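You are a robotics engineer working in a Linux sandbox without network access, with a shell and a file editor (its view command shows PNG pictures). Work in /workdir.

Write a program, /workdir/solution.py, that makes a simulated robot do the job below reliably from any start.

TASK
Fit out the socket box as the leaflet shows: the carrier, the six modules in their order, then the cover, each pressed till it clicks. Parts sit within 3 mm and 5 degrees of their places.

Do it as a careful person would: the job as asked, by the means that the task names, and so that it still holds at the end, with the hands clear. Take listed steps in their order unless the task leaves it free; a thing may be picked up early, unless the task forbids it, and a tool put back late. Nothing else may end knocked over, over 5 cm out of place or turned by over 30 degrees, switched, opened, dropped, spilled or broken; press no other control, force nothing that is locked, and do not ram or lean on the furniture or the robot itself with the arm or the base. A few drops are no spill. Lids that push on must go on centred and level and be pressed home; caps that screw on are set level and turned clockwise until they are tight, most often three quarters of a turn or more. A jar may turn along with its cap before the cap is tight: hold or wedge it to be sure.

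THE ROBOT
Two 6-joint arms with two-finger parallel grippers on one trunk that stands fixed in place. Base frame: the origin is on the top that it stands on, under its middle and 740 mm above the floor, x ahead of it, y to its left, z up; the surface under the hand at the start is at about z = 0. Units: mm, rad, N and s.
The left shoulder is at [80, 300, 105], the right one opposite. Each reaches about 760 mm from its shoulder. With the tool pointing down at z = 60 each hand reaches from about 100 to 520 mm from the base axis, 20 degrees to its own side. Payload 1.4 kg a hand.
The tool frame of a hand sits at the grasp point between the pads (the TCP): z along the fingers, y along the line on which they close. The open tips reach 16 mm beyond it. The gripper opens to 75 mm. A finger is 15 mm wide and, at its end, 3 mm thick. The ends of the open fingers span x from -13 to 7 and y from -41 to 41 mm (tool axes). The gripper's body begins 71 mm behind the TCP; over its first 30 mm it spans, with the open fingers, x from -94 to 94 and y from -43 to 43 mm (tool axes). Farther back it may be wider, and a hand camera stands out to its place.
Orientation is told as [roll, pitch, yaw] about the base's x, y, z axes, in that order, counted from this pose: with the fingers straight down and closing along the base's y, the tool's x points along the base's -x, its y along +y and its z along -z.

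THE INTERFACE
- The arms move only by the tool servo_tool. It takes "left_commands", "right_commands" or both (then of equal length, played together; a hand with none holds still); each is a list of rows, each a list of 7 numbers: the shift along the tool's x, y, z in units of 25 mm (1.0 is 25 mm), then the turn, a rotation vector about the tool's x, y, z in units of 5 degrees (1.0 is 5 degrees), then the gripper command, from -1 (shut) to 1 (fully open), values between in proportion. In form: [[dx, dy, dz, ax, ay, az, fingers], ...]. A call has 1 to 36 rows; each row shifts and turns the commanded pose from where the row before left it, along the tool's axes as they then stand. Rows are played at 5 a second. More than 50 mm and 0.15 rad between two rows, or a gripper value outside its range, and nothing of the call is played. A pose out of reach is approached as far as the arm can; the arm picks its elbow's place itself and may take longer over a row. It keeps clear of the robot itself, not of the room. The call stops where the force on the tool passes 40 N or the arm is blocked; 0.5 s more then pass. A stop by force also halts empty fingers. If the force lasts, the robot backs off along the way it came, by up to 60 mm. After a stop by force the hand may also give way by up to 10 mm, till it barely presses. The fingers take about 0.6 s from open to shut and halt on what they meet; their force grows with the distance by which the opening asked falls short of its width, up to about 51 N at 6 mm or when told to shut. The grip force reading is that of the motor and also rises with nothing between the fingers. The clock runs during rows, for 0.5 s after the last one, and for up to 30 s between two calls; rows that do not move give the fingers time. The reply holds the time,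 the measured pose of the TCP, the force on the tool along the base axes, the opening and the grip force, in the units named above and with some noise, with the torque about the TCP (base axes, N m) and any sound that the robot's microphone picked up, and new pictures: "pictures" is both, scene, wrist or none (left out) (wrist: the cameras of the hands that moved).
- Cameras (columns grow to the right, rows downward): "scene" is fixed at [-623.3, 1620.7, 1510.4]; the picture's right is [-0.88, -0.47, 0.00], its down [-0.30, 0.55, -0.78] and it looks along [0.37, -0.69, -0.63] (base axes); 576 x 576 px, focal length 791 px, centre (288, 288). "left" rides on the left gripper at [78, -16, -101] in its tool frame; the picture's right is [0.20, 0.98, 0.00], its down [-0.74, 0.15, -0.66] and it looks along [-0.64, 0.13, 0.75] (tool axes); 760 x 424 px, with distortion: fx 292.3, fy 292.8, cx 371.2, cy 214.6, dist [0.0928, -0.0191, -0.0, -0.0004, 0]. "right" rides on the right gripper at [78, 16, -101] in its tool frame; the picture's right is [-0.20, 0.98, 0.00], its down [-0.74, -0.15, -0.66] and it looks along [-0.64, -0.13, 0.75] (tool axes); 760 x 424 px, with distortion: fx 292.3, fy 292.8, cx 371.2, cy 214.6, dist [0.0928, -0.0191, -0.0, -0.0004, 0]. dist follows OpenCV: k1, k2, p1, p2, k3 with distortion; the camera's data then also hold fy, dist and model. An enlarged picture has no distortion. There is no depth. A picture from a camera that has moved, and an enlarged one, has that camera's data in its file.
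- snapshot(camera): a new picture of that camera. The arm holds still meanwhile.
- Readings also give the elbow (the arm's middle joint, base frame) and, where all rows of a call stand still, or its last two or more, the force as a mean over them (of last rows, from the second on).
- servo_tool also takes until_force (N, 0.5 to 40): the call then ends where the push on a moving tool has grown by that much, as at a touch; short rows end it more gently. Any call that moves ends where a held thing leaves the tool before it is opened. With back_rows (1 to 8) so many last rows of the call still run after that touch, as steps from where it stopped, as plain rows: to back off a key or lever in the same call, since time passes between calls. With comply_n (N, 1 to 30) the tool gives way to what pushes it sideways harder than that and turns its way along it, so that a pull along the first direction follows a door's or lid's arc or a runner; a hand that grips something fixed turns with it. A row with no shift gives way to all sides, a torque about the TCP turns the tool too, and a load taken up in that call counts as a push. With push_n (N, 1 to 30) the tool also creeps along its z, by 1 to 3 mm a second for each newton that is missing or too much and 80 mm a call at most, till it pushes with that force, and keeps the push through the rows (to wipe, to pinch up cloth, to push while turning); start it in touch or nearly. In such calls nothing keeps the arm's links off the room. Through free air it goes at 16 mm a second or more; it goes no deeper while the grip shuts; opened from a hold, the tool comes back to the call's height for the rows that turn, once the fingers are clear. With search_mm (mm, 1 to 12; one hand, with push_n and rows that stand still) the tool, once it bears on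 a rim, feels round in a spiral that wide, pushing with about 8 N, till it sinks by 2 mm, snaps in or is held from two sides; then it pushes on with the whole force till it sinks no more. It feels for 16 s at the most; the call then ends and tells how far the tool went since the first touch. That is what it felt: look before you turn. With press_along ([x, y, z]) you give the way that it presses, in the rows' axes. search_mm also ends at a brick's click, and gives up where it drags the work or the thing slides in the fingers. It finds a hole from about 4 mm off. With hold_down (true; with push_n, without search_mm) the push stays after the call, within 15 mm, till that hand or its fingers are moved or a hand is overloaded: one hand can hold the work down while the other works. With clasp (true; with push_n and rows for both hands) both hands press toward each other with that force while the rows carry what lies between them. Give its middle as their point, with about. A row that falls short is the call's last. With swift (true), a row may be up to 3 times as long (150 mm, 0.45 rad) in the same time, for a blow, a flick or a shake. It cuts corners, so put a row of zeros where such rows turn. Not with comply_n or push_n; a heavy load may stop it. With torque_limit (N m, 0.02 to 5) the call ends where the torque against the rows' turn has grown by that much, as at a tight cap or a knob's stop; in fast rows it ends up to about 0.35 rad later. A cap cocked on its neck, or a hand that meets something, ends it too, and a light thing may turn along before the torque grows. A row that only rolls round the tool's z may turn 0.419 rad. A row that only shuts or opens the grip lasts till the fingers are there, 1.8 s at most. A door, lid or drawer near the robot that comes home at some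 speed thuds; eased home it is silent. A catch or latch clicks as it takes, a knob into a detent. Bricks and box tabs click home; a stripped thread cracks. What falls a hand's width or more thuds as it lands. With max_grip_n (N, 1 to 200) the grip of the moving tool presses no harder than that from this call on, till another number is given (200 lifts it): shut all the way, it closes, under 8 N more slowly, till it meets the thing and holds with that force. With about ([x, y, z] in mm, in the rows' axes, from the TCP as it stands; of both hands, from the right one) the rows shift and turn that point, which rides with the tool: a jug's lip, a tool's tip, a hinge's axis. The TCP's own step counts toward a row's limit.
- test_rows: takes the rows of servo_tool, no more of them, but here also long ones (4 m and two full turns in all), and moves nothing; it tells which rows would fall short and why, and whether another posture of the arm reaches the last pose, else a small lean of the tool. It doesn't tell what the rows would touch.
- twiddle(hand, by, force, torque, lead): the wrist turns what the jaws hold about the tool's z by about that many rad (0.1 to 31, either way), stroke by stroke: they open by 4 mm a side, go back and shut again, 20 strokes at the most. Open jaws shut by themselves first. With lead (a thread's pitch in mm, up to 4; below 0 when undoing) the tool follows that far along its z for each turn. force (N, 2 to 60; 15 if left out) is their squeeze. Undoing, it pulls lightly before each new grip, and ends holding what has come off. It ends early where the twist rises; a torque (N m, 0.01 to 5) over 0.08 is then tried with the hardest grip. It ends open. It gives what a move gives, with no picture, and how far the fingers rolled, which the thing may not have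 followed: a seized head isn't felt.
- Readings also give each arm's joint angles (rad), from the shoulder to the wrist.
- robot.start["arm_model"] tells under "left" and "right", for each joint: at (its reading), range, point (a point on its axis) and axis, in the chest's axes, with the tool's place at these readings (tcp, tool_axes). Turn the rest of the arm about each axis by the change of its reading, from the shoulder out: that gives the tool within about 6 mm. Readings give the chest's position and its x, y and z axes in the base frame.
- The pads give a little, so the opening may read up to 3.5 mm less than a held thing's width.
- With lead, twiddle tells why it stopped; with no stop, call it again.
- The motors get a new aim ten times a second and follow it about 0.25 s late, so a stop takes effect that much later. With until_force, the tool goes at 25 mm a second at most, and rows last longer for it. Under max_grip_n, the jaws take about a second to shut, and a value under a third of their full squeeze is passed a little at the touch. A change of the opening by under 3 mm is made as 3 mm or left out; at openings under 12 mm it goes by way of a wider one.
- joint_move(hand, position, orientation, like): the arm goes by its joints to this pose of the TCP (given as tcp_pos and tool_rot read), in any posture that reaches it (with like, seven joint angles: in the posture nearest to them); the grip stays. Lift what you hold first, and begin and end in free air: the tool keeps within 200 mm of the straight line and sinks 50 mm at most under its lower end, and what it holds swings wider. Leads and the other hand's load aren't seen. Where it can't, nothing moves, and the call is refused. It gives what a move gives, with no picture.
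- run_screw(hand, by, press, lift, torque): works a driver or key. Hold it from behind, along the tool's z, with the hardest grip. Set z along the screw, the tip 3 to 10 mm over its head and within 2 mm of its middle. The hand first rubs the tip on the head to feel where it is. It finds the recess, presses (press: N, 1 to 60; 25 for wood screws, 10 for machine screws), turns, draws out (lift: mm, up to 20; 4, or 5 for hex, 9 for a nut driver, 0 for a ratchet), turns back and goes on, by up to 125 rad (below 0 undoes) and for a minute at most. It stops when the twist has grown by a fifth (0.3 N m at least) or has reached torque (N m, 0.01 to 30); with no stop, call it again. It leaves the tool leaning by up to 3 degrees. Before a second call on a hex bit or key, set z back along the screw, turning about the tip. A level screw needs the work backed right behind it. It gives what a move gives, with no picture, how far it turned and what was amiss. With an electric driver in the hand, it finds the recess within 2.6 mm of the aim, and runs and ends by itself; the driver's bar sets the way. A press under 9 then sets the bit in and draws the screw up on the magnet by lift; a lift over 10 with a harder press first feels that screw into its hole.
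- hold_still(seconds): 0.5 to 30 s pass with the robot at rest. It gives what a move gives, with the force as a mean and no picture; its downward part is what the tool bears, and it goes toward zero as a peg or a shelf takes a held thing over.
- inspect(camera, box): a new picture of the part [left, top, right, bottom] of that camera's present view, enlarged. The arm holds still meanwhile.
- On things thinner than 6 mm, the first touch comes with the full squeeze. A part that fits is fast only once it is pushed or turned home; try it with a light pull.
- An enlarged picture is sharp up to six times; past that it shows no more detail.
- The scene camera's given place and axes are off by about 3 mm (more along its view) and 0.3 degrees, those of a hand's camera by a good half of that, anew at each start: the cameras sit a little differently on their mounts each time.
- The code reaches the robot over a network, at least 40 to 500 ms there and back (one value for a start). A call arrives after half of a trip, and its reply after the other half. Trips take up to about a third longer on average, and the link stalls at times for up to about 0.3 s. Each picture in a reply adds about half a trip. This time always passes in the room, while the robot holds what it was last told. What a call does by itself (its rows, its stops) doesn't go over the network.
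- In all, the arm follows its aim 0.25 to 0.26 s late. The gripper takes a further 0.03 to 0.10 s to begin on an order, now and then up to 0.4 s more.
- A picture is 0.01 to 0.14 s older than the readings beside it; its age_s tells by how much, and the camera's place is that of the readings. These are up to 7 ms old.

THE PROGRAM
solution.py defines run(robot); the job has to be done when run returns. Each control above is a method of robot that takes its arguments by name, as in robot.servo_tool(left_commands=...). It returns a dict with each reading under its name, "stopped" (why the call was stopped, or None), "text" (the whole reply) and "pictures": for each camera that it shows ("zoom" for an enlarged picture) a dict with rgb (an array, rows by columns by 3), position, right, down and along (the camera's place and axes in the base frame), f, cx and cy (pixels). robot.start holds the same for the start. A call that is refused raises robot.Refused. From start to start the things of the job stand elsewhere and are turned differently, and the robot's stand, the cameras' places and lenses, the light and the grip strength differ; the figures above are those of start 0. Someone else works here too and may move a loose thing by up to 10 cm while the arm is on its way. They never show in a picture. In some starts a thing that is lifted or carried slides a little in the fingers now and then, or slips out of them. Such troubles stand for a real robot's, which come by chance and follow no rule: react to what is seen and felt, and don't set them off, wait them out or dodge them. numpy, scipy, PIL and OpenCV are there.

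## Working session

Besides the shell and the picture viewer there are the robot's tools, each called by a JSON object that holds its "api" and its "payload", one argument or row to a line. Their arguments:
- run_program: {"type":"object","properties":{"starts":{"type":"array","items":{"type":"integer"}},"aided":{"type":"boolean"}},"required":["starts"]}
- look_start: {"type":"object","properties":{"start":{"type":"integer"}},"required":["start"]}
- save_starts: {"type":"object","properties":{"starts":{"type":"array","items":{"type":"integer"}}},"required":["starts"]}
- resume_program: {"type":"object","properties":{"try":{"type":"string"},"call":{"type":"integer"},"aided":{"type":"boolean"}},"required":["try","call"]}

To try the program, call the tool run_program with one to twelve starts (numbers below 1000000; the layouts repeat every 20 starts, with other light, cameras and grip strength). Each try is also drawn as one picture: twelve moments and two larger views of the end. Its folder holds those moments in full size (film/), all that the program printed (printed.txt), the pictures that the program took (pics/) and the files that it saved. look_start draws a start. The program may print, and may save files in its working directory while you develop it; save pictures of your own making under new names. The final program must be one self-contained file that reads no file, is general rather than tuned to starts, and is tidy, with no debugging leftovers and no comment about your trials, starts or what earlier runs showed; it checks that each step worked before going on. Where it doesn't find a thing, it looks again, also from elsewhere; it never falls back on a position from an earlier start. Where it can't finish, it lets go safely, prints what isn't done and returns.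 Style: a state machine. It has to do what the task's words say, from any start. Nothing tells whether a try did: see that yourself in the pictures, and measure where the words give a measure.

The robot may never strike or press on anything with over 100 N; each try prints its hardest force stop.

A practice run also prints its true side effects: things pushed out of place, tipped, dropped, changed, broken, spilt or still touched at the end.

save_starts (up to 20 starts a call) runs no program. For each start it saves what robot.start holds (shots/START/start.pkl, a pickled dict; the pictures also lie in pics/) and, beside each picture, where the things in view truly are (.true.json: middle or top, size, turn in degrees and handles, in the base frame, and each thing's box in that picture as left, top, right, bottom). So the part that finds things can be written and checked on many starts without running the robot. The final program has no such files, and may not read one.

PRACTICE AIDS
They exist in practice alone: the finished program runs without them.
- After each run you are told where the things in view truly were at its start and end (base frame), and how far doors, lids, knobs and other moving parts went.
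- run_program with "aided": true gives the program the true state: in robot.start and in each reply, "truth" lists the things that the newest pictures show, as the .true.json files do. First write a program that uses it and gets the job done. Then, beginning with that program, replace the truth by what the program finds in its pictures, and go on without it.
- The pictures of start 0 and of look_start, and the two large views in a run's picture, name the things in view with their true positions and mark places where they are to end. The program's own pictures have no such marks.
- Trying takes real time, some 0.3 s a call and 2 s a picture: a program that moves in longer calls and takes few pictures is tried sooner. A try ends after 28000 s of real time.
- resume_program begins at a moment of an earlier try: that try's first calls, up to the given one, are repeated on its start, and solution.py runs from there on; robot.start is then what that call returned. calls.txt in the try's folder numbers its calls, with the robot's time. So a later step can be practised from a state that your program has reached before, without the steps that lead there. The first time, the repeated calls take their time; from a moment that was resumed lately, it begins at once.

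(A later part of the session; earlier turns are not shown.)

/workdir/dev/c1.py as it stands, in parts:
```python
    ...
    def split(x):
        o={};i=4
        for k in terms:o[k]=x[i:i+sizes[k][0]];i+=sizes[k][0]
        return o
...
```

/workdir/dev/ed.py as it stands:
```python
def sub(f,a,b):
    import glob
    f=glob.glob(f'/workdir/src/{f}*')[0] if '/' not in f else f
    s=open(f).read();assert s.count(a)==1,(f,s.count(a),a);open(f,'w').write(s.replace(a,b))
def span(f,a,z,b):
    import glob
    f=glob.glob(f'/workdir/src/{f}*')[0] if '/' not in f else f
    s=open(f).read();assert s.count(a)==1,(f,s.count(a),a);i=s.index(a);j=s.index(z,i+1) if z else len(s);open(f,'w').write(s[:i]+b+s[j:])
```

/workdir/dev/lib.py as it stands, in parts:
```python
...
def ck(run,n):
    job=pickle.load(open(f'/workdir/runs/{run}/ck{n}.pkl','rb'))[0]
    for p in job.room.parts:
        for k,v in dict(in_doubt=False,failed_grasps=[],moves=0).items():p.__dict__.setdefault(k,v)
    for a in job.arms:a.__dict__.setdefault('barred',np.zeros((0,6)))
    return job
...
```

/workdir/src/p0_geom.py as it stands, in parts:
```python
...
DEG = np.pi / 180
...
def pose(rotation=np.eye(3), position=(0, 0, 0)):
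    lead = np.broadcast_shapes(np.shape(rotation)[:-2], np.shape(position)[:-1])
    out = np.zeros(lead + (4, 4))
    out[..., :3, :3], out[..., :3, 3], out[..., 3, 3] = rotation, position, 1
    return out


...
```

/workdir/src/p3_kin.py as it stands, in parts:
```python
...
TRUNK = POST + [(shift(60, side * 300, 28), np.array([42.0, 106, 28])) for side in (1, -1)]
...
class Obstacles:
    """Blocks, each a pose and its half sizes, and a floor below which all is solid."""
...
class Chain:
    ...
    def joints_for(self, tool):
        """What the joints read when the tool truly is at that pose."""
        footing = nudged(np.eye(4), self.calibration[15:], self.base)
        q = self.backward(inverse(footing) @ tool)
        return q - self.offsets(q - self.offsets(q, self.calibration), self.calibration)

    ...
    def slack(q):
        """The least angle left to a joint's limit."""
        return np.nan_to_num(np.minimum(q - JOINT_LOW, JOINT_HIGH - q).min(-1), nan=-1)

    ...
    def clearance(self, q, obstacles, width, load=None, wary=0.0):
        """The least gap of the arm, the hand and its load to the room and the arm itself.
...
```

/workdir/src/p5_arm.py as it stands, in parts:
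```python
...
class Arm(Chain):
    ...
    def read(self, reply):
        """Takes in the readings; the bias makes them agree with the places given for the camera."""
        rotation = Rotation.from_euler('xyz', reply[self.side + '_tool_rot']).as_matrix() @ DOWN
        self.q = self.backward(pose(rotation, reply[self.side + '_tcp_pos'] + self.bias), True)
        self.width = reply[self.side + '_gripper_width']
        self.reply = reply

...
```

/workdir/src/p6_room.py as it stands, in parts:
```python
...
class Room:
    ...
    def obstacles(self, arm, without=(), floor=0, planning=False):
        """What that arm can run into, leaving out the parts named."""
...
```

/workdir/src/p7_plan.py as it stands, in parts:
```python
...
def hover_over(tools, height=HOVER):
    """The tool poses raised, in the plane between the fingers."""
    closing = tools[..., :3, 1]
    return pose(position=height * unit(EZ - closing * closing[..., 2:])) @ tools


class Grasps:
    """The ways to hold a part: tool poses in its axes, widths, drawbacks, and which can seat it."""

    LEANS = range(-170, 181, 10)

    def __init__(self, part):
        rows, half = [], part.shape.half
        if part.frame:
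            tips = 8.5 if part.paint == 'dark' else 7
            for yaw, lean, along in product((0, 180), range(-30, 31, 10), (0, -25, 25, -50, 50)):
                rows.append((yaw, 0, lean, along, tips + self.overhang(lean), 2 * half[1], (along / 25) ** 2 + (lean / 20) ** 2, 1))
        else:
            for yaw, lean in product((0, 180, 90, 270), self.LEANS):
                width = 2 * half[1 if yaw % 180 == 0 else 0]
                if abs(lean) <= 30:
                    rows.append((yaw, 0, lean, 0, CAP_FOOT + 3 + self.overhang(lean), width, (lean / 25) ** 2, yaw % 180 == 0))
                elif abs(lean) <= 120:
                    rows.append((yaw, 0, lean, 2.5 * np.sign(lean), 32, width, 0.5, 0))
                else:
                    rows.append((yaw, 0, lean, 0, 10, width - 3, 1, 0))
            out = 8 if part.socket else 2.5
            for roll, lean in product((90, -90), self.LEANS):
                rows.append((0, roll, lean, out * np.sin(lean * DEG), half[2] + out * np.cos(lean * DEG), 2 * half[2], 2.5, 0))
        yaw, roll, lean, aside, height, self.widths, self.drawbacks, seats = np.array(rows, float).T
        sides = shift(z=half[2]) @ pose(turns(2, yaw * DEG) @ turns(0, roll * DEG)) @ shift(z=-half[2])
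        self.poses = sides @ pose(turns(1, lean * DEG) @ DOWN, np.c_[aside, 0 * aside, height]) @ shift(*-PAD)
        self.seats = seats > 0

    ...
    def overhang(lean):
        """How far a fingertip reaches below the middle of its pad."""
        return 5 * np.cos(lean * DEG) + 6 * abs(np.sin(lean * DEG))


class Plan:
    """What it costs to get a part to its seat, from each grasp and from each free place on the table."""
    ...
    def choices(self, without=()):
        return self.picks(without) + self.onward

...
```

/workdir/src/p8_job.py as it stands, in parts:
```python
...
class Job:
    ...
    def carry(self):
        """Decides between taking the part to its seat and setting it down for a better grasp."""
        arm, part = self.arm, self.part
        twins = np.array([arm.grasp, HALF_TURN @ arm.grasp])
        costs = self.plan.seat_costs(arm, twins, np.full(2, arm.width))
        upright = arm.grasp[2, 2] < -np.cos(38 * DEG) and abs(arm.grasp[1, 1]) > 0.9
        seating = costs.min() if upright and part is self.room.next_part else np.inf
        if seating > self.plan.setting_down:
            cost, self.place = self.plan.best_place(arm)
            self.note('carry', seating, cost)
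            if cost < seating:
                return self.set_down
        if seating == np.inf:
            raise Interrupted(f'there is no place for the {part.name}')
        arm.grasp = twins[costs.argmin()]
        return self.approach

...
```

```bash
cd /workdir; cat src/p4*.py; cat runs/033_start69/printed.txt; tail -40 runs/033_start69/log.txt; ls runs/033_start69
```

```text
# ---------------------------------------------------------------- finding things

def prior_along(frame, placed, sigmas):
    """A fit's prior, given as spreads along and about the axes of a frame."""
    axes = np.kron(np.eye(2), frame[:3, :3].T @ placed[:3, :3])
    return axes.T @ np.diag(np.asarray(sigmas, float) ** -2) @ axes


def about_middle(shape, middle, rotations):
    return [pose(rotation, middle - rotation @ shape.centre) for rotation in rotations]


def seek(view, shape, guesses, radius, sigmas, keep=3, frame=np.eye(4)):
    """Fits of the shape within the radius of the guesses, the best first."""
    grain = 1.0 if shape.radius < 60 else 1.3 if shape.radius < 200 else 2.5
    reaches = [3 * grain, 2 * grain, 1.2 * grain, 0.7 * grain, 0.4 * grain]
    fits = [Fit(view, shape, start, prior_along(frame, start, sigmas), reaches)
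            for start in slide(view, shape, guesses, radius, grain, keep)]
    return sorted(fits, key=lambda fit: -fit.score)


def seek_near(view, shape, placed, radius, swing, sigmas):
    """Seeks a shape whose turn about the upright is known to within the swing."""
    step = 2.5 / shape.radius
    angles = np.arange(-int(swing / step), int(swing / step) + 1) * step
    guesses = about_middle(shape, carry(placed, shape.centre), turns(2, angles) @ placed[:3, :3])
    return seek(view, shape, guesses, radius, sigmas, 3 if swing else 1)[0]


def track(view, shape, placed, radius, swing, sigmas, frame=np.eye(4)):
    """Fits a shape that is likely still where it was, or else has been pushed a little."""
    def fit_from(start):
        return Fit(view, shape, start, prior_along(frame, start, sigmas), (3, 2, 1.3, 0.8, 0.5))

    steady = fit_from(placed)
    if not radius:
        return steady
    found = seek_near(view, shape, placed, radius, swing, (radius, radius, 5, 0.05, 0.05, 0.1)).pose
    spin = turn_of(found[:3, :3] @ placed[:3, :3].T)[2]
    eye, old, new = view.camera[:3, 3], carry(placed, shape.centre), carry(found, shape.centre)
    level = eye + (new - eye) * (old - eye)[2] / min((new - eye)[2], -1)
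    pushed = fit_from(about_middle(shape, level, [turns(2, spin) @ placed[:3, :3]])[0])
    return pushed if pushed.edges > steady.edges + 0.05 else steady


def seek_module(view, part, middle, radius, leaning=True):
    """Seeks a module that may lie in any way."""
    guesses = about_middle(part.shape, middle, part.attitudes(leaning))
    return seek(view, part.shape, guesses, radius, (25, 25, 10, 0.25, 0.25, 0.3), 10 if leaning else 6)


def in_fingers(view, part, tool, grasp):
    """Fits of a held part: one as it was last seen to sit, and the best one if it may have slid."""
    placed, sigmas = tool @ inverse(grasp), (4, 2, 3, 0.03, 0.15, 0.03)
    steady = Fit(view, part.shape, placed, np.repeat([0.01, 0.0002], 3), (0.8, 0.5))
    fit = Fit(view, part.shape, placed, prior_along(tool, placed, sigmas), (3, 2, 1.3, 0.8, 0.5))
    for step, count in ((2 if part.frame else 6, 3), (3 if part.frame else 8, 11)):
        swings = sorted(np.arange(-count, count + 1) * step * DEG, key=abs)
        guesses = [nudged(tool, np.r_[0, 0, 0, swing * EY], PAD) @ inverse(grasp) for swing in swings]
        slid = seek(view, part.shape, guesses, 3 * count, sigmas, 3, tool)[0]
        fit = slid if slid.merit > fit.merit + 0.04 else fit
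        if max(fit.merit, steady.merit) > 0.5:
            break
    return steady, fit


def fused(fits):
    """The pose on which several fits of one thing agree best."""
    first, centre, weights = fits[0].pose, fits[0].shape.centre, [fit.weight() for fit in fits]
    pull = sum(weight @ step_between(first, fit.pose, centre) for weight, fit in zip(weights, fits))
    return nudged(first, np.linalg.solve(sum(weights), pull), centre)


def pins_across(views, part, placed):
    """Whether, by these and the earlier looks, a socket's pin holes lie along its y, where they should lie along its x."""
    darkness = np.zeros(2)
    for view, (k, axis) in product(views if part.socket else (), enumerate((EX, EY))):
        eye = carry(inverse(placed), view.camera[:3, 3])
        for hole in (BOWL_FLOOR * EZ + side * 9.5 * axis for side in (1, -1)):
            mouth = hole + (eye - hole) * (CAP_TOP - BOWL_FLOOR) / (eye[2] - BOWL_FLOOR)
            ring = turns(2, np.arange(8) * np.pi / 4) @ EX
            pixels = view.pixels(carry(placed, np.vstack([hole + ring, hole + 4.5 * ring])))
            if eye[2] > 60 and length(mouth[:2]) < 18 and view.shows(pixels).all():
                light = np.log(sample(view.image, pixels).max(1) + 10)
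                darkness[k] += np.median(light[8:]) - np.median(light[:8])
    evidence = min(part.pin_evidence, 1.5) + darkness[0] - darkness[1]
    part.pin_evidence = -evidence if evidence < -0.3 else evidence
    return evidence < -0.3


def best_views(views, shape, placed, count):
    """The views that show the most of a shape, and from nearest."""
    middle = carry(placed, shape.centre)
    merits = [view.share_shown(shape, placed) ** 2 * unit(view.camera[:3, 3] - middle)[2] / (view.grain(middle) + 0.3)
              for view in views]
    return [views[k] for k in np.argsort(merits)[::-1][:count] if merits[k] > 0.02]


class TopMap:
    """Edges and paints of several views, laid together on the level plane at one height."""

    CELL, CORNER, CELLS = 2.5, np.array([-90.0, -760.0]), (308, 620)

    def __init__(self, views, height, earlier=None):
        """With earlier views, only the paints that have appeared since then are kept."""
        self.views, self.height = views, height
        xs, ys = (self.CORNER[k] + self.CELL * np.arange(self.CELLS[k]) for k in (0, 1))
        self.points = points = np.dstack([*np.meshgrid(xs, ys), np.full(self.CELLS[::-1], height)]).astype(np.float32)
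        self.in_reach = (np.hypot(points[..., 0] - 60, np.abs(points[..., 1]) - 300) < 540) & (points[..., 0] > (-90 if earlier else 105))
        total = np.zeros(self.CELLS[::-1] + (2 + len(PAINTS),), np.float32)
        weights = np.full(self.CELLS[::-1], 0.004, np.float32)
        for view in views:
            local = carry(inverse(view.camera).astype(np.float32), points)
            pixels, steep = view.project(local), (view.camera[2, 3] - height) / length(local)
            seen = view.shows(pixels) & (local[..., 2] > 20) & (steep > 0.33)
            if seen.any():
                left, top, wide, high = cv2.boundingRect(seen.astype(np.uint8))
                window = np.s_[top:top + high, left:left + wide]
                fine = cv2.GaussianBlur(view.image, (0, 0), 0.3 * self.CELL / view.grain(points[seen].mean(0)))
                image = sample(fine, pixels[window])
                weight = (seen * (steep / (np.abs(local[..., 2]) / view.focal[0] + 0.3)) ** 3)[window]
                layers = np.dstack([edge_field(image, (~seen[window]).astype(np.uint8)), paint_shares(image, view.wood)])
                total[window] += layers * weight[..., None]
                weights[window] += weight
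        self.layers = total / weights[..., None]
        if earlier:
            before = cv2.dilate(TopMap(earlier, height).layers, np.ones((3, 3), np.uint8))
            self.layers[..., 2:] = np.maximum(self.layers - before, 0)[..., 2:]

    def peaks(self, score, count, apart):
        """Indices and places of the highest peaks."""
        score, out = score.copy(), []
        for _ in range(count):
            row, column = np.unravel_index(score.argmax(), score.shape)
            out.append(((row, column), self.CORNER + self.CELL * np.array([column, row])))
            cv2.circle(score, (int(column), int(row)), int(apart / self.CELL), -9, -1)
        return out

    def blobs(self, paint, count):
        """The middles of the strongest blobs of a paint."""
        layer = np.ascontiguousarray(self.layers[..., 2 + PAINTS.index(paint)])
        score = (cv2.GaussianBlur(layer, (0, 0), 3.5) - cv2.GaussianBlur(layer, (0, 0), 12)) * self.in_reach
        return [np.r_[place, self.height] for index, place in self.peaks(score, count, 30) if score[index] > 0.02]

    def within(self, point, radius):
        return length(self.points[..., :2] - point[:2]) < radius

    def places(self, shape, level, yaws, count, zone=1):
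        """Likely poses of a level shape whose edges at that level lie in this map's plane."""
        chosen = (np.abs(shape.points[:, 2] - level) < 6) & (np.abs(shape.tangents[:, 2]) < 0.95)
        spots = shape.spot_points[np.abs(shape.spot_points[:, 2] - level) < 6]
        channels = [0, 1] + ([2 + shape.spot_paints[0]] if len(spots) else [])
        half = int(shape.radius / self.CELL) + 2
        layers = cv2.GaussianBlur(np.ascontiguousarray(self.layers[..., channels]), (0, 0), 1.0)
        layers = np.pad(layers, ((half, half), (half, half), (0, 0)))
        scores = []
        for rotation in turns(2, yaws):
            template = np.zeros((2 * half + 1, 2 * half + 1, len(channels)), np.float32)
            column, row, _ = (shape.points[chosen] @ rotation.T / self.CELL + half).round().astype(int).T
            np.add.at(template[..., :2], (row, column), doubled(shape.tangents[chosen] @ rotation.T) / len(row))
            if len(spots):
                column, row, _ = (spots @ rotation.T / self.CELL + half).round().astype(int).T
                template[row, column, 2] = 0.3 / len(row)
            scores.append(cv2.matchTemplate(layers, template, cv2.TM_CCORR))
        best = np.argmax(scores, axis=0)
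        return [flat_pose(*place, self.height - level, yaws[best[index]])
                for index, place in self.peaks(np.max(scores, axis=0) * zone, count, 20)]


def best_of(fits):
    return max((fit for fit in fits if fit is not None), key=lambda fit: fit.score, default=None)


def find_level(views, top_map, shape, level, yaws, sigmas, count=3):
    """The best fit of a flat-lying shape anywhere in the map."""
    return best_of(seek_near(view, shape, placed, 12, 2.5 * DEG, sigmas)
                   for placed in top_map.places(shape, level, yaws, count) for view in best_views(views, shape, placed, 2))


def find_box(view, shape):
    """The best fit of the box in one view, either way round."""
    return best_of(seek_near(view, shape, placed @ flat_pose(0, 0, 0, end), 25, 4 * DEG, (30, 30, 12, 0.05, 0.05, 0.1))
                   for placed in TopMap([view], RIM).places(shape, RIM, np.arange(0, 180, 3) * DEG, 2) for end in (0, np.pi))


def right_way_round(views, shape, placed):
    """The box's pose or that with its ends swapped: the orange gland and the label tell which."""
    ends, votes = [placed, placed @ HALF_TURN], 0
    for view in best_views(views, shape, placed, 6):
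        near = seek_near(view, shape, placed, 60, 6 * DEG, (30, 30, 15, 0.06, 0.06, 0.1)).pose
        fits = [Fit(view, shape, near @ inverse(placed) @ end, (2, 2, 2, 0.02, 0.02, 0.02), (1.5, 1)) for end in ends]
        if best_of(fits).edges > 0.45:
            votes += fits[0].paint - fits[1].paint + 5 * (fits[0].edges - fits[1].edges)
    return ends[int(votes < 0)]


def find_leaflet(views, shape):
    """The leaflet's pose: its foot gives the line it stands on, its panels where along that line."""
    top_map = TopMap(views, 2)
    foot = find_level(views, top_map, shape, 2, np.arange(-140, -40, 2) * DEG, (20, 20, 5, 0.02, 0.02, 0.05))
    if foot is None or foot.edges < 0.4:
        return None
    found = flat_pose(*foot.pose[:2, 3], 0, yaw_of(foot.pose))
    fits = []
    for panels in range(-2, 3):
        placed = found @ shift(100.3 * panels)
        own = [seek_near(view, shape, placed, 25, 0, (20, 20, 5, 0.02, 0.02, 0.03))
               for view in best_views(views, shape, found, 5)]
        fits.append((sum(fit.seen * (fit.edges - 0.3) for fit in own), placed))
    return max(fits, key=lambda entry: entry[0])[1]


def sightings(top_map, part):
    """Where the map's views may show a loose part: pairs of a merit and a pose."""
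    shape, views = part.shape, top_map.views
    if part.frame:
        for placed in top_map.places(shape, 2 * shape.half[2], np.arange(0, 180, 3) * DEG, 3, top_map.in_reach):
            fit = best_of(seek_near(view, shape, placed, 12, 2.5 * DEG, (20, 20, 7, 0.08, 0.06, 0.1))
                          for view in best_views(views, shape, placed, 2))
            yield [(fit.score, fit.pose)] if fit else []
        return
    for middle in top_map.blobs(part.paint, 4) + (top_map.blobs('dark', 4) if part.paint == 'white' else []):
        chosen, found = best_views(views, shape, pose(position=middle - shape.centre), 3), []
        for fit in seek_module(chosen[0], part, middle, 28, False)[:2] if chosen else []:
            others = [seek_near(view, shape, fit.pose, 20, 0, (20, 20, 7, 0.05, 0.05, 0.05)).score for view in chosen[1:]]
            found.append(((fit.score + max(others, default=0.3)) / 2, fit.pose))
        yield found


def candidates(top_maps, part, taken):
    """Poses at which a loose part may lie, the likeliest first, away from the places taken."""
    found, taken = [], list(taken)

    def fresh(least):
        for merit, placed in sorted(found, key=lambda entry: -entry[0]):
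            middle = carry(placed, part.shape.centre)
            if merit > least and all(length(middle - place) > 22 for place in taken):
                taken.append(middle)
                yield placed

    for top_map in top_maps:
        for group in sightings(top_map, part):
            found += group
            yield from fresh(0.62)
        yield from fresh(0.5)
    yield from fresh(0.15)


def recognise(views, part, guess):
    """A loose part's pose in enlarged views of its place, and how well it fits them (0 to 1)."""
    shape, best = part.shape, (0, guess)
    for view in views:
        if part.frame:
            starts = [seek_near(view, shape, guess @ shift(along), 20, 4 * DEG, (20, 20, 10, 0.2, 0.1, 0.1))
                      for along in (0, -36, 36, -72, 72)]
        else:
            starts = seek_module(view, part, carry(guess, shape.centre), 25)[:4]
        for start in starts:
            fits = [seek_near(other, shape, start.pose, 8, 0, (6, 6, 6, 0.1, 0.1, 0.1)) for other in views]
            placed = fused(fits)
            merit = np.mean([Fit(other, shape, placed, (1.5, 1.5, 1.5, 0.01, 0.01, 0.01), (2, 1.3, 0.8, 0.6)).score for other in views])
            if merit > best[0]:
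                best = merit, placed
    (merit, placed), part.pin_evidence = best, 0
    return merit, placed @ QUARTER_TURN if pins_across(views, part, placed) else placed


class Calibration:
    """Works out the box's pose and the arms' errors from all sightings of the box."""

    def __init__(self, arms, box):
        self.arms, self.sightings = arms, []
        self.place = np.r_[box[:2, 3], 0, yaw_of(box)]

    @property
    def box(self):
        return flat_pose(*self.place)

    def add(self, fit):
        view, whiten = fit.view, np.linalg.cholesky(fit.weight()).T
        self.sightings.append((view.arm, view.joints, view.camera, inverse(view.camera) @ fit.pose, fit.shape.centre, whiten))

    def misses(self, values):
        """The sightings' misses, and how far the start poses lie from where they were read."""
        box, out = flat_pose(*values[:4]), []
        for arm, calibration in zip([*self.arms, None], [*np.split(values[4:], 2), None]):
            own = [sighting[1:] for sighting in self.sightings if sighting[0] is arm]
            if own:
                joints, cameras, seen, centres, whiten = (np.array(column) for column in zip(*own))
                if arm:
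                    cameras = nudged(arm.tool_at(joints, calibration), calibration[9:15]) @ arm.given_mount
                out.append((whiten @ step_between(cameras @ seen, box, centres[0])[..., None])[..., 0])
            if arm:
                out.append(step_between(arm.forward(arm.home), arm.tool_at(arm.home, calibration)) * np.repeat([0.4, 0], 3))
        return np.vstack(out)

    def solve(self):
        values = np.concatenate([self.place] + [arm.calibration for arm in self.arms])
        weights = np.r_[0, 0, 0.1, 0, ARM_SPREADS ** -2, ARM_SPREADS ** -2]
        for tolerance in (30, 10, 5, 4):
            misses = self.misses(values)
            trust = np.repeat(1 / (1 + (length(misses) / tolerance) ** 2), 6)
            jacobian = np.array([(self.misses(values + step) - misses).ravel() for step in np.eye(len(values)) * 1e-5]).T / 1e-5
            values = values - np.linalg.solve(jacobian.T @ (jacobian * trust[:, None]) + np.diag(weights + 1e-6),
                                              jacobian.T @ (trust * misses.ravel()) + weights * values)
        self.place = values[:4]
        for arm, calibration in zip(self.arms, np.split(values[4:], 2)):
            arm.calibration = calibration


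135 choose the carrier is out of reach
143 choose the carrier is out of reach
148 choose the carrier is out of reach
153 choose the carrier is out of reach
195 choose the carrier is out of reach
200 choose the carrier is out of reach
205 choose the carrier is out of reach
211 choose the carrier is out of reach
252 choose the carrier is out of reach
257 choose the carrier is out of reach
Not fitted: carrier, white socket, black rocker, yellow charger, green pilot light, blue dimmer, red socket, cover.
JUDGE ['carrier [-210.8 -143.2] -53.0 yaw 2.0 tilt 10', 'white socket [466.7  92.9] -33.0 yaw 79.0 tilt 0', 'black rocker [235.1 -11.6] -35.0 yaw 15.0 tilt 85', 'yellow charger [281.8 101.3] -35.0 yaw -50.0 tilt 85', 'green pilot light [285.1  -8.5] -35.0 yaw -2.0 tilt 85', 'blue dimmer [ 161.4 -102.8] -44.0 yaw -90.0 tilt 82', 'red socket [204.  -88.8] -33.0 yaw -89.0 tilt 0', 'cover [-344.8   83.1] -58.0 yaw 70.0 tilt 4'] 00000000 states {'survey': 1, 'pick': 1, 'search': 2}
[153 77] == recover 
[153 77] == choose 
[153 77] == recheck 
[153 77] == choose 
[153 77] == search 
[195 88] study carrier 0.71  [ 0.5 -2.1  0. ] tilt 10/10 yaw 0
[195 88] == choose 
[195 88] INTERRUPTED the carrier is out of reach
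[195 88] == recover 
[195 88] == choose 
[195 88] == recheck 
[200 91] study carrier 0.68  [-0.5  0.1  3.4] tilt 10/10 yaw 0
[200 91] == choose 
[200 91] INTERRUPTED the carrier is out of reach
[200 91] == recover 
[200 91] == choose 
[200 91] == recheck 
[205 94] study carrier 0.68  [0.3 0.2 1.2] tilt 10/10 yaw 0
[205 94] == choose 
[205 94] INTERRUPTED the carrier is out of reach
[205 94] == recover 
[205 94] == choose 
[205 94] == recheck 
[211 98] study carrier 0.73  [1.2 1.1 1.9] tilt 10/10 yaw 0
[211 98] == choose 
[211 98] INTERRUPTED the carrier is out of reach
[211 98] == recover 
[211 98] == choose 
[211 98] == recheck 
[211 98] == choose 
[211 98] == search 
[252 109] study carrier 0.63  [ 0.4 -1.4  1.8] tilt 6/10 yaw -0
[252 109] == choose 
[252 110] INTERRUPTED the carrier is out of reach
[252 110] == recover 
[252 110] == choose 
[252 110] == recheck 
[257 113] study carrier 0.71  [ 1.6 -0.2  2.2] tilt 11/10 yaw 0
[257 113] == choose 
[257 113] INTERRUPTED the carrier is out of reach
calls.txt
ck122.pkl
ck135.pkl
ck136.pkl
ck143.pkl
ck148.pkl
ck149.pkl
ck153.pkl
ck195.pkl
ck200.pkl
ck205.pkl
ck211.pkl
ck252.pkl
ck257.pkl
film
film.png
log.pkl
log.txt
pics
printed.txt
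solution.py
```

```bash
cd /workdir; head -45 runs/033_start69/log.txt; grep -n -m6 -A8 "CHOICE" runs/028_start49/log.txt | head -40; cat dev/t_body4.py
```

```text
[0 0] == survey 
[43 14] BADSIGHT left 0.31 0.59
[43 15] BADSIGHT right 0.73 0.38
[87 34] study cover 0.82  [2.3 0.9 0.7] tilt 4/4 yaw -0
[93 40] study carrier 0.60  [-0.9  1.3  0.7] tilt 2/10 yaw 0
[100 43] study yellow 0.73  [ 0.2 -1.9  0.7] tilt 84/85 yaw -1
[104 45] study green 0.72  [ 0.7 -2.   0.3] tilt 84/85 yaw -1
[109 49] study blue 0.78  [ 0.3 -2.3  0.5] tilt 83/82 yaw 1
[114 52] study red 0.74  [ 1.7 -2.8 -0.7] tilt 0/0 yaw 0
[118 54] study white 0.66  [ 0.4 -2.7  0.3] tilt 0/0 yaw 1
[122 57] study black 0.74  [ 1.6 -2.8 -0.3] tilt 85/85 yaw 4
[122 65] box [ 2.2 -2.3  0.3] yaw 0.3
[122 65] leaflet [4.4 0.6 0. ] yaw -0.2
[122 65] coverboard [ 3.   2.9 -0.5] yaw 179.6
[122 65] moduleboard [ 3.3 -2.3 -0.5] yaw -179.7
[122 65] missing []
[122 65] left [-0.2  0.3  0.1 -5.2  3.4 -5.8] [ 2.9 -2.  -1.8 -0.1  0.1  0. ] [-20.9  -3.4   4.6  -0.2  -0.3  -0. ]
[122 65] right [-0.1  0.2  0.3  0.9  0.3 -0.6] [-1.5 -0.2 -0.7  0.  -0.1 -0. ] [ 7.  -1.  -2.3 -0.2 -0.9 -0. ]
[122 65] == choose 
[122 65] CHOICE carrier left cost 7.1 lean 20 tool tilt 18 seat 0.2724766536470178
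[122 65] == pick 
[128 65] watch carrier 0.68 [ 0.2 -0.5 -1.8 -0.5  0.   0. ] [-0.4  1.6 -1.1] tilt 2/10 yaw 0
[133 66] watch carrier 0.72 [ 0.1 -0.8  2.9 -8.1  0.9  0.4] [0.3 1.6 1.8] tilt 9/10 yaw 0
[135 66] == choose 
[135 66] INTERRUPTED the carrier is out of reach
[135 66] == recover 
[136 66] TEXT None left hand would fall short: row 7 (row 7: joint 4 at its end (1 is at the shoulder); short by 4.0 mm and 0.0 rad; no clear posture reaches the last pose from here; it does with the tool turned by [-0.017, -0.244, 0.105] rad about the base axes)
[136 66] == choose 
[136 66] == recheck 
[143 69] study carrier 0.73  [0.4 1.  1.8] tilt 10/10 yaw 0
[143 69] == choose 
[143 70] INTERRUPTED the carrier is out of reach
[143 70] == recover 
[143 70] == choose 
[143 70] == recheck 
[148 73] study carrier 0.73  [-0.3 -0.8  1.5] tilt 10/10 yaw 0
[148 73] == choose 
[148 73] INTERRUPTED the carrier is out of reach
[148 73] == recover 
[149 73] == choose 
[149 73] == recheck 
[153 77] study carrier 0.63  [-0.1 -0.1  1.3] tilt 10/10 yaw 1
[153 77] == choose 
[153 77] INTERRUPTED the carrier is out of reach
[153 77] == recover 
23:[117 49] CHOICE carrier left cost 6.9 lean 20 tool tilt 21 seat 0.2751252478174997
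24-[117 49] == pick 
25-[122 49] watch carrier 0.76 [ 0.4 -0.2  3.  -6.6 -2.  -0.4] [-2.  -1.7  3.2] tilt 10/10 yaw 0
26-[122 49] == choose 
27:[122 50] CHOICE carrier left cost 9.3 lean 30 tool tilt 28 seat 0.3255017479682484
28-[122 50] == pick 
29-[125 50] watch carrier 0.72 [ 3.2 -1.9 -2.  -2.3  1.5  0.9] [0.2 1.5 1.7] tilt 12/10 yaw 1
30-[128 50] watch carrier 0.70 [-0.5  0.6 -0.2 -0.3 -0.  -0.3] [-0.3  1.1  1.4] tilt 12/10 yaw 1
31-[131 50] down [-0.3  0.4  0.6]
32-[132 50] grip 51.2 51.8
33-[134 50] hold carrier 0.70 0.64 [ 0.1  0.2 -1.5 -1.1 -0.3 -0.3] inhand [39.   0.7 44.1] [-0.4 57.3  1.3]
34-[134 50] == carry 
35-[134 50] == approach 
--
61:[159 52] CHOICE white socket right cost 1.9 lean 30 tool tilt 29 seat 0.29962779155750896
62-[159 52] == pick 
63-[164 52] watch white 0.61 [-1.2  1.6 -1.3  1.1  0.6 -0. ] [-0.1  1.4 -1.3] tilt 1/0 yaw 1
64-[167 52] watch white 0.57 [-0.1  0.6 -0.1 -0.   0.  -0.1] [-0.1  0.8 -1.5] tilt 1/0 yaw 1
65-[169 52] down [ 0.2 -0.2  0.2]
66-[170 52] grip 44.2 44.5
67-[172 52] hold white 0.50 0.29 [-0.2  1.4  0.6 -0.5 -0.2  0.1] inhand [ 7.  -1.1 22.9] [ -0.2 -57.3  -0.4]
68-[172 52] == carry 
69-[172 52] == approach 
--
90:[213 57] CHOICE black rocker right cost 7.6 lean 40 tool tilt 43 seat inf
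91-[213 57] == pick 
92-[216 57] watch black 0.88 [-1.3  3.7 -2.8 -0.2  2.9  0.7] [1.8 2.7 0.3] tilt 86/85 yaw -4
93-[219 57] watch black 0.86 [ 0.4 -0.4  0.  -0.   0.2 -0.1] [ 1.4  2.6 -0. ] tilt 86/85 yaw -6
94-[221 57] down [-0.4  0.3  1.1]
95-[222 57] grip 44.2 44.5
96-[224 57] hold black 0.75 0.67 [-0.5 -0.7 -0.4  0.2  1.8  0.2] inhand [-6.4  1.3 21.1] [  0.1 -57.3  -0. ]
97-[224 57] == carry 
98-[224 57] carry inf 6.56479636870968
--
103:[233 58] CHOICE black rocker right cost 1.1 lean 20 tool tilt 20 seat 0.38948028091225795
104-[233 58] == pick 
105-[236 58] watch black 0.73 [ 0.4 -4.6  0.8  0.2  2.4  0.2] [ 2.5  4.1 -0.8] tilt 2/0 yaw 1
106-[239 58] watch black 0.75 [-1.1 -0.1 -0.1 -0.2 -1.  -0.6] [ 2.   3.1 -0.9] tilt 1/0 yaw -0
107-[242 58] down [-0.4 -0.4  1.5]
108-[243 58] grip 44.0 44.5
__name__='x';exec(open('/workdir/dev/t_body.py').read())
fr=[]
for e in B:
    top=36 if e[3]==0 else e[3]-2
    for k in range(top,max(top-6,0),-2):fr.append(flip(e[0],e[1]+(e[2]-e[1])*k/36))
free=np.array(fr)
def ev(name,blocks):
    o=Obstacles(blocks,-1000);ch=arm.clearance(hit,o,56);cf=arm.clearance(free,o,56)
    print(name,np.percentile(ch,[5,25,50,75,95,99,100]).round(),'free<0: %.3f <5: %.3f'%((cf<0).mean(),(cf<5).mean()));return ch
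ev('now',Room.STANDS)
for h in(40,55,70):
  for a,b,dx in((40,104,0),(45,108,0),(30,104,10),(25,104,0)):
    ch=ev(f'{h} {a} {b} {dx}',Room.STANDS+[(shift(60+dx,-300,h/2),np.array([a,b,h/2]))])
ch=ev('x',[(shift(z=55), np.array([55.0, 45, 55])), (shift(z=23), np.array([45.0, 55, 23])),Room.STANDS[2],(shift(60,-300,27),np.array([45,108,27]))])
sh,el,pi,wr,last,tool=arm.frames(hit)
for k in np.argsort(-ch)[:20]:print(ch[k].round(),hit[k],tool[k,:3,3].round(),carry(tool[k],np.array([84,17,-108.])).round())
```

View /workdir/runs/033_start69/film.png

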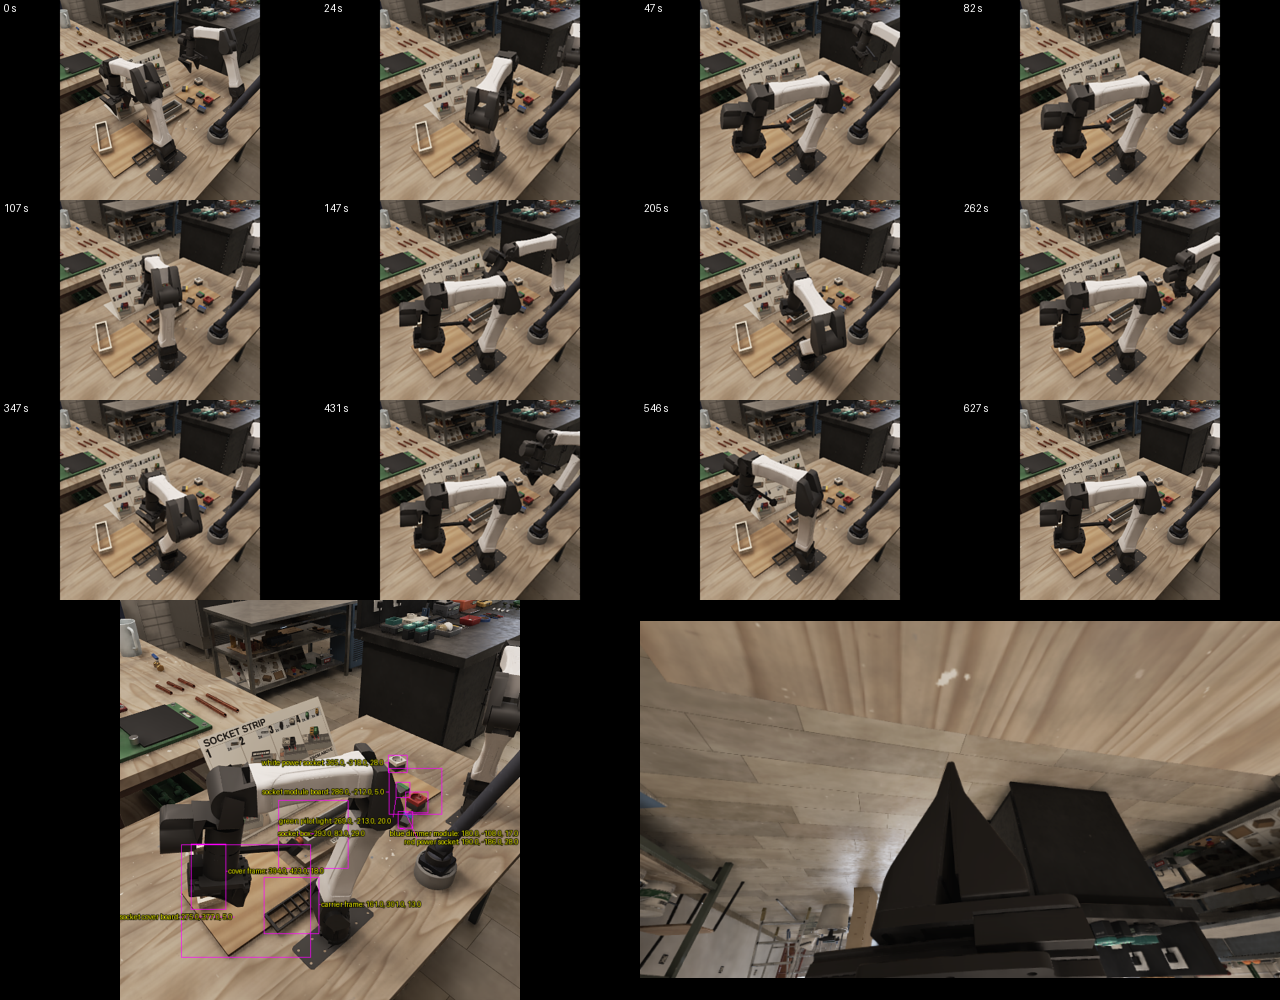

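```bash
cd /workdir; cat > dev/t_reach.py <<'E'
exec(open('/workdir/dev/lib.py').read())
run,n=sys.argv[1].split(':')
job=ck(run,int(n));room=job.room;part=room.next_part
g=Grasps(part);tools=part.pose@g.poses
rows=[(yaw,lean,along) for yaw,lean,along in product((0,180),range(-30,31,10),(0,-25,25,-50,50))]
for arm in job.arms[:1]:
    lo,hi=arm.joints_for(tools),arm.joints_for(hover_over(tools))
    ob=room.obstacles(arm,(part,),planning=True)
    for k,r in enumerate(rows):
        s=min(arm.slack(lo[k]),arm.slack(hi[k]))
        if s>-0.05:
            c=[arm.clearance(q[None],ob,63,wary=0)[0] for q in(lo[k],hi[k])]
            c2=[arm.clearance(q[None],Obstacles(TRUNK,-1000),63,wary=0)[0] for q in(lo[k],hi[k])]
            c3=[arm.clearance(q[None],Obstacles([],-1000),63,wary=0)[0] for q in(lo[k],hi[k])]
            print(r,'slack %.2f %.2f'%(arm.slack(lo[k]),arm.slack(hi[k])),np.round(c,1),np.round(c2,1),np.round(c3,1),lo[k])
E
python3 dev/t_reach.py 033_start69:135
```

```text
(0, -30, 0) slack 0.06 -0.02 [-33.4 -39. ] [-33.4 -39. ] [-33.4 -39. ] [-0.46 -0.62  1.08  1.32  0.49 -2.  ]
(0, -30, 25) slack 0.28 0.07 [-30.5 -42.9] [-30.5 -42.9] [-30.5 -42.9] [-0.22 -0.73  1.11  1.25  0.5  -1.72]
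(0, -30, 50) slack 0.35 0.18 [-27.7 -32.3] [-27.7 -32.3] [-27.7 -32.3] [ 0.04 -0.81  1.13  1.15  0.47 -1.42]
(0, -20, 0) slack 0.30 0.10 [-32.5 -41.7] [-32.5 -41.7] [-32.5 -41.7] [-0.16 -0.78  1.1   1.23  0.33 -1.63]
(0, -20, -25) slack 0.16 0.04 [-33.  -38.8] [-33.  -38.8] [-33.  -38.8] [-0.41 -0.69  1.08  1.28  0.34 -1.9 ]
(0, -20, 25) slack 0.37 0.18 [-30.9 -42.2] [-30.9 -42.2] [-30.9 -42.2] [ 0.11 -0.82  1.12  1.16  0.29 -1.35]
(0, -20, 50) slack 0.36 0.27 [-26.  -29.2] [-26.  -29.2] [-26.  -29.2] [ 0.36 -0.82  1.12  1.08  0.23 -1.09]
(0, -10, 0) slack 0.37 0.17 [-31.8 -42.1] [-31.8 -42.1] [-31.8 -42.1] [ 0.18 -0.81  1.11  1.16  0.1  -1.28]
(0, -10, -25) slack 0.33 0.13 [-34.1 -42.1] [-34.1 -42.1] [-34.1 -42.1] [-0.09 -0.8   1.11  1.2   0.15 -1.55]
(0, -10, 25) slack 0.38 0.23 [-29.8 -39.1] [-29.8 -39.1] [-29.8 -39.1] [ 0.42 -0.78  1.11  1.11  0.05 -1.04]
(0, -10, -50) slack 0.25 0.11 [-34.8 -38.7] [-34.8 -38.7] [-34.8 -38.7] [-0.34 -0.74  1.1   1.22  0.17 -1.81]
(0, -10, 50) slack 0.40 0.29 [-20.3 -23.7] [-20.3 -23.7] [-20.3 -23.7] [ 0.62 -0.72  1.09  1.05  0.01 -0.85]
(0, 0, 0) slack 0.37 0.20 [-30.9 -41.2] [-30.9 -41.2] [-30.9 -41.2] [ 0.47 -0.73  1.11  1.12 -0.11 -0.99]
(0, 0, -25) slack 0.36 0.18 [-31.9 -43.2] [-31.9 -43.2] [-31.9 -43.2] [ 0.24 -0.78  1.13  1.15 -0.08 -1.22]
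(0, 0, 25) slack 0.40 0.24 [-25.  -34.2] [-25.  -34.2] [-25.  -34.2] [ 0.66 -0.64  1.08  1.08 -0.14 -0.81]
(0, 0, -50) slack 0.35 0.17 [-31.6 -42.6] [-31.6 -42.6] [-31.6 -42.6] [-0.02 -0.8   1.13  1.16 -0.04 -1.48]
(0, 0, 50) slack 0.44 0.28 [-11.4 -16.7] [-11.4 -16.7] [-11.4 -16.7] [ 0.81 -0.55  1.04  1.04 -0.16 -0.66]
(0, 10, 0) slack 0.40 0.20 [-28.6 -39.1] [-28.6 -39.1] [-28.6 -39.1] [ 0.69 -0.56  1.08  1.11 -0.28 -0.77]
(0, 10, -25) slack 0.36 0.18 [-28.  -41.1] [-28.  -41.1] [-28.  -41.1] [ 0.51 -0.66  1.12  1.13 -0.27 -0.95]
(0, 10, 25) slack 0.45 0.22 [-18.  -28.1] [-18.  -28.1] [-18.  -28.1] [ 0.82 -0.46  1.03  1.09 -0.28 -0.63]
(0, 10, -50) slack 0.33 0.18 [-28.  -41.1] [-28.  -41.1] [-28.  -41.1] [ 0.29 -0.73  1.15  1.13 -0.25 -1.17]
(0, 10, 50) slack 0.47 0.24 [-1.2 -8.9] [-1.2 -8.9] [-0.9 -8.9] [ 0.93 -0.35  0.97  1.07 -0.28 -0.52]
(0, 20, 0) slack 0.42 0.18 [-24.6 -36. ] [-24.6 -36. ] [-24.6 -36. ] [ 0.83 -0.35  1.04  1.12 -0.39 -0.58]
(0, 20, -25) slack 0.38 0.17 [-27.3 -36.7] [-27.3 -36.7] [-27.3 -36.7] [ 0.69 -0.46  1.1   1.12 -0.41 -0.72]
(0, 20, 25) slack 0.42 0.19 [-11.1 -21.5] [-11.1 -21.5] [-11.1 -21.5] [ 0.93 -0.25  0.98  1.12 -0.37 -0.48]
(0, 20, -50) slack 0.33 0.18 [-26.3 -38.4] [-26.3 -38.4] [-26.3 -38.4] [ 0.52 -0.57  1.15  1.11 -0.42 -0.9 ]
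(0, 20, 50) slack 0.42 0.20 [-4.2 -1.1] [-4.2 -1.1] [ 7.9 -1.1] [ 1.01 -0.15  0.9   1.12 -0.36 -0.4 ]
(0, 30, 0) slack 0.40 0.16 [-19.4 -31.8] [-19.4 -31.8] [-19.4 -31.8] [ 0.91 -0.14  0.99  1.14 -0.47 -0.44]
(0, 30, -25) slack 0.42 0.16 [-26.1 -37. ] [-26.1 -37. ] [-26.1 -37. ] [ 0.81 -0.24  1.06  1.12 -0.5  -0.54]
(0, 30, 25) slack 0.38 0.15 [ -3.8 -14.7] [ -3.8 -14.7] [ -3.7 -14.7] [ 1.   -0.04  0.91  1.16 -0.44 -0.35]
(0, 30, -50) slack 0.35 0.17 [-23.3 -35.9] [-23.3 -35.9] [-23.3 -35.9] [ 0.68 -0.34  1.13  1.1  -0.54 -0.69]
(0, 30, 50) slack 0.35 0.14 [-3.5  6.5] [-3.5  6.5] [16.2  6.5] [ 1.06  0.05  0.82  1.18 -0.42 -0.29]
(180, -30, 25) slack 0.05 0.02 [-30.6 -43.4] [-30.6 -43.4] [-30.6 -43.4] [ 0.29 -0.7   1.1   1.27 -0.59  2.01]
(180, -30, 50) slack 0.34 0.15 [-28.4 -35.1] [-28.4 -35.1] [-28.4 -35.1] [ 0.03 -0.79  1.13  1.18 -0.57  1.72]
(180, -20, 0) slack 0.14 0.08 [-33.5 -39.5] [-33.5 -39.5] [-33.5 -39.5] [ 0.23 -0.76  1.09  1.25 -0.42  1.92]
(180, -20, 25) slack 0.35 0.15 [-31.8 -43.5] [-31.8 -43.5] [-31.8 -43.5] [-0.04 -0.81  1.11  1.19 -0.39  1.64]
(180, -20, 50) slack 0.36 0.23 [-27.5 -32.7] [-27.5 -32.7] [-27.5 -32.7] [-0.3  -0.82  1.12  1.11 -0.33  1.37]
(180, -10, 0) slack 0.36 0.16 [-31.  -40.8] [-31.  -40.8] [-31.  -40.8] [-0.11 -0.81  1.12  1.18 -0.2   1.57]
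(180, -10, -25) slack 0.22 0.12 [-33.5 -41.4] [-33.5 -41.4] [-33.5 -41.4] [ 0.16 -0.79  1.11  1.21 -0.24  1.84]
(180, -10, 25) slack 0.37 0.21 [-30.6 -41.2] [-30.6 -41.2] [-30.6 -41.2] [-0.36 -0.79  1.11  1.13 -0.15  1.32]
(180, -10, 50) slack 0.38 0.26 [-22.5 -27.7] [-22.5 -27.7] [-22.5 -27.7] [-0.58 -0.73  1.1   1.07 -0.11  1.11]
(180, 0, 0) slack 0.36 0.19 [-30.9 -40.8] [-30.9 -40.8] [-30.9 -40.8] [-0.42 -0.74  1.12  1.14  0.02  1.26]
(180, 0, -25) slack 0.35 0.17 [-32.2 -43.5] [-32.2 -43.5] [-32.2 -43.5] [-0.18 -0.79  1.13  1.16 -0.02  1.5 ]
(180, 0, 25) slack 0.39 0.22 [-26.5 -37.2] [-26.5 -37.2] [-26.5 -37.2] [-0.62 -0.66  1.1   1.1   0.04  1.06]
(180, 0, -50) slack 0.29 0.17 [-32.2 -43.5] [-32.2 -43.5] [-32.2 -43.5] [ 0.09 -0.8   1.13  1.16 -0.06  1.77]
(180, 0, 50) slack 0.42 0.26 [-14.1 -21.1] [-14.1 -21.1] [-14.1 -21.1] [-0.78 -0.56  1.06  1.06  0.06  0.91]
(180, 10, 0) slack 0.38 0.18 [-29.5 -39.8] [-29.5 -39.8] [-29.5 -39.8] [-0.65 -0.58  1.1   1.12  0.19  1.02]
(180, 10, -25) slack 0.35 0.17 [-29.1 -42.3] [-29.1 -42.3] [-29.1 -42.3] [-0.46 -0.67  1.14  1.14  0.18  1.21]
(180, 10, 25) slack 0.43 0.21 [-20.8 -31.7] [-20.8 -31.7] [-20.8 -31.7] [-0.79 -0.47  1.06  1.1   0.19  0.87]
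(180, 10, -50) slack 0.33 0.18 [-28.  -42.8] [-28.  -42.8] [-28.  -42.8] [-0.22 -0.75  1.16  1.13  0.16  1.45]
(180, 10, 50) slack 0.46 0.23 [ -4.8 -13.6] [ -4.8 -13.6] [ -4.  -13.6] [-0.91 -0.37  1.    1.08  0.18  0.75]
(180, 20, 0) slack 0.41 0.17 [-26.3 -37.9] [-26.3 -37.9] [-26.3 -37.9] [-0.8  -0.37  1.07  1.12  0.3   0.82]
(180, 20, -25) slack 0.36 0.17 [-26.3 -38.7] [-26.3 -38.7] [-26.3 -38.7] [-0.65 -0.48  1.12  1.12  0.32  0.98]
(180, 20, 25) slack 0.42 0.18 [-14.4 -25.6] [-14.4 -25.6] [-14.4 -25.6] [-0.91 -0.26  1.01  1.12  0.28  0.71]
(180, 20, -50) slack 0.32 0.18 [-25.5 -37.2] [-25.5 -37.2] [-25.5 -37.2] [-0.47 -0.59  1.17  1.11  0.34  1.18]
(180, 20, 50) slack 0.42 0.19 [-6.6 -5.9] [-6.6 -5.9] [-6.6 -5.9] [-0.99 -0.16  0.93  1.12  0.26  0.62]
(180, 30, 0) slack 0.40 0.16 [-21.8 -34.5] [-21.8 -34.5] [-21.8 -34.5] [-0.89 -0.14  1.02  1.13  0.38  0.66]
(180, 30, -25) slack 0.39 0.16 [-26.  -36.1] [-26.  -36.1] [-26.  -36.1] [-0.78 -0.25  1.09  1.11  0.42  0.78]
(180, 30, 25) slack 0.39 0.15 [-10.7 -19.1] [-10.7 -19.1] [-10.7 -19.1] [-0.98 -0.05  0.94  1.15  0.35  0.57]
(180, 30, -50) slack 0.33 0.17 [-23.3 -35.1] [-23.3 -35.1] [-23.3 -35.1] [-0.63 -0.36  1.16  1.09  0.46  0.94]
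(180, 30, 50) slack 0.36 0.14 [-9.6 -8. ] [-9.6 -8. ] [-9.6 -8. ] [-1.05  0.04  0.86  1.17  0.32  0.5 ]
```

```bash
cd /workdir; python3 - <<'E'
exec(open('/workdir/dev/ed.py').read())
sub('p7',"""            for yaw, lean, along in product((0, 180), range(-30, 31, 10), (0, -25, 25, -50, 50)):
                rows.append((yaw, 0, lean, along, tips + self.overhang(lean), 2 * half[1], (along / 25) ** 2 + (lean / 20) ** 2, 1))
""","""            for yaw, lean, along in product((0, 180), range(-30, 31, 10), (0, -25, 25, -50, 50, -80, 80)):
                drawback = min((along / 25) ** 2, 6) + (lean / 20) ** 2
                rows.append((yaw, 0, lean, along, tips + self.overhang(lean), 2 * half[1], drawback, abs(along) < self.OFF_CENTRE))
""")
sub('p7',"""    LEANS = range(-170, 181, 10)
""","""    LEANS, OFF_CENTRE = range(-170, 181, 10), 65
""")
sub('p8',"""        upright = arm.grasp[2, 2] < -np.cos(38 * DEG) and abs(arm.grasp[1, 1]) > 0.9
        seating = costs.min() if upright and part is self.room.next_part else np.inf
""","""        upright = arm.grasp[2, 2] < -np.cos(38 * DEG) and abs(arm.grasp[1, 1]) > 0.9
        central = abs(arm.grasp[0, 3]) < Grasps.OFF_CENTRE
        seating = costs.min() if upright and central and part is self.room.next_part else np.inf
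""")
E
cat > dev/t_reach2.py <<'E'
exec(open('/workdir/dev/lib.py').read())
def firstck(run):return min(int(os.path.basename(f)[2:-4]) for f in glob.glob(f'/workdir/runs/{run}/ck*.pkl'))
for a in sys.argv[1:]:
    run,n=(a.split(':')+[None])[:2]
    job=ck(run,int(n) if n else firstck(run));room=job.room;out=[]
    for part in room.parts:
        for k,v in dict(shunned=[],doubts=0,lifted=False,pin_evidence=0).items():part.__dict__.setdefault(k,v)
    for part in room.parts:
        if part.fitted or part.pose is None:continue
        if os.environ.get('FR') and not part.frame:part.fitted=True;continue
        p=Plan(room,part);c=p.choices();s,k=np.unravel_index(c.argmin(),c.shape)
        g=p.grasps.poses[k]
        out.append(f"{c.min():.0f}{'LR'[s]}"+(f"({g[0,3]:.0f},{np.arccos(-g[2,2])/DEG:.0f})" if part.frame else ''))
        part.fitted=True
    print(a,*out,flush=True)
E
FR=1 python3 dev/t_reach2.py 033_start69:135 033_start69:143 033_start69:195 033_start69:257 028_start49; ls -d runs/02[4-8]* | tr '\n' ' '
```

```text
033_start69:135 19L(81,0) 1L(1,10)
033_start69:143 16L(81,0) 1L(1,10)
033_start69:195 infL(-5,30) 1L(1,10)
033_start69:257 19L(81,0) 1L(1,10)
028_start49 14L(83,10) 1L(1,10)
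runs/024_start38 runs/024_start40 runs/024_start41 runs/024_start42 runs/024_start43 runs/024_start44 runs/024_start45 runs/024_start46 runs/024_start47 runs/024_start48 runs/024_start49 runs/024_start50 runs/025_start49 runs/026_start49 runs/027_start38 runs/027_start42 runs/027_start47 runs/027_start49 runs/027_start51 runs/027_start52 runs/027_start53 runs/027_start54 runs/027_start55 runs/027_start56 runs/027_start57 runs/027_start59 runs/028_start49 runs/028_start57 runs/028_start58 runs/028_start60 runs/028_start61 runs/028_start62 runs/028_start63 runs/028_start64 runs/028_start65 runs/028_start66 runs/028_start67 runs/028_start68 
```

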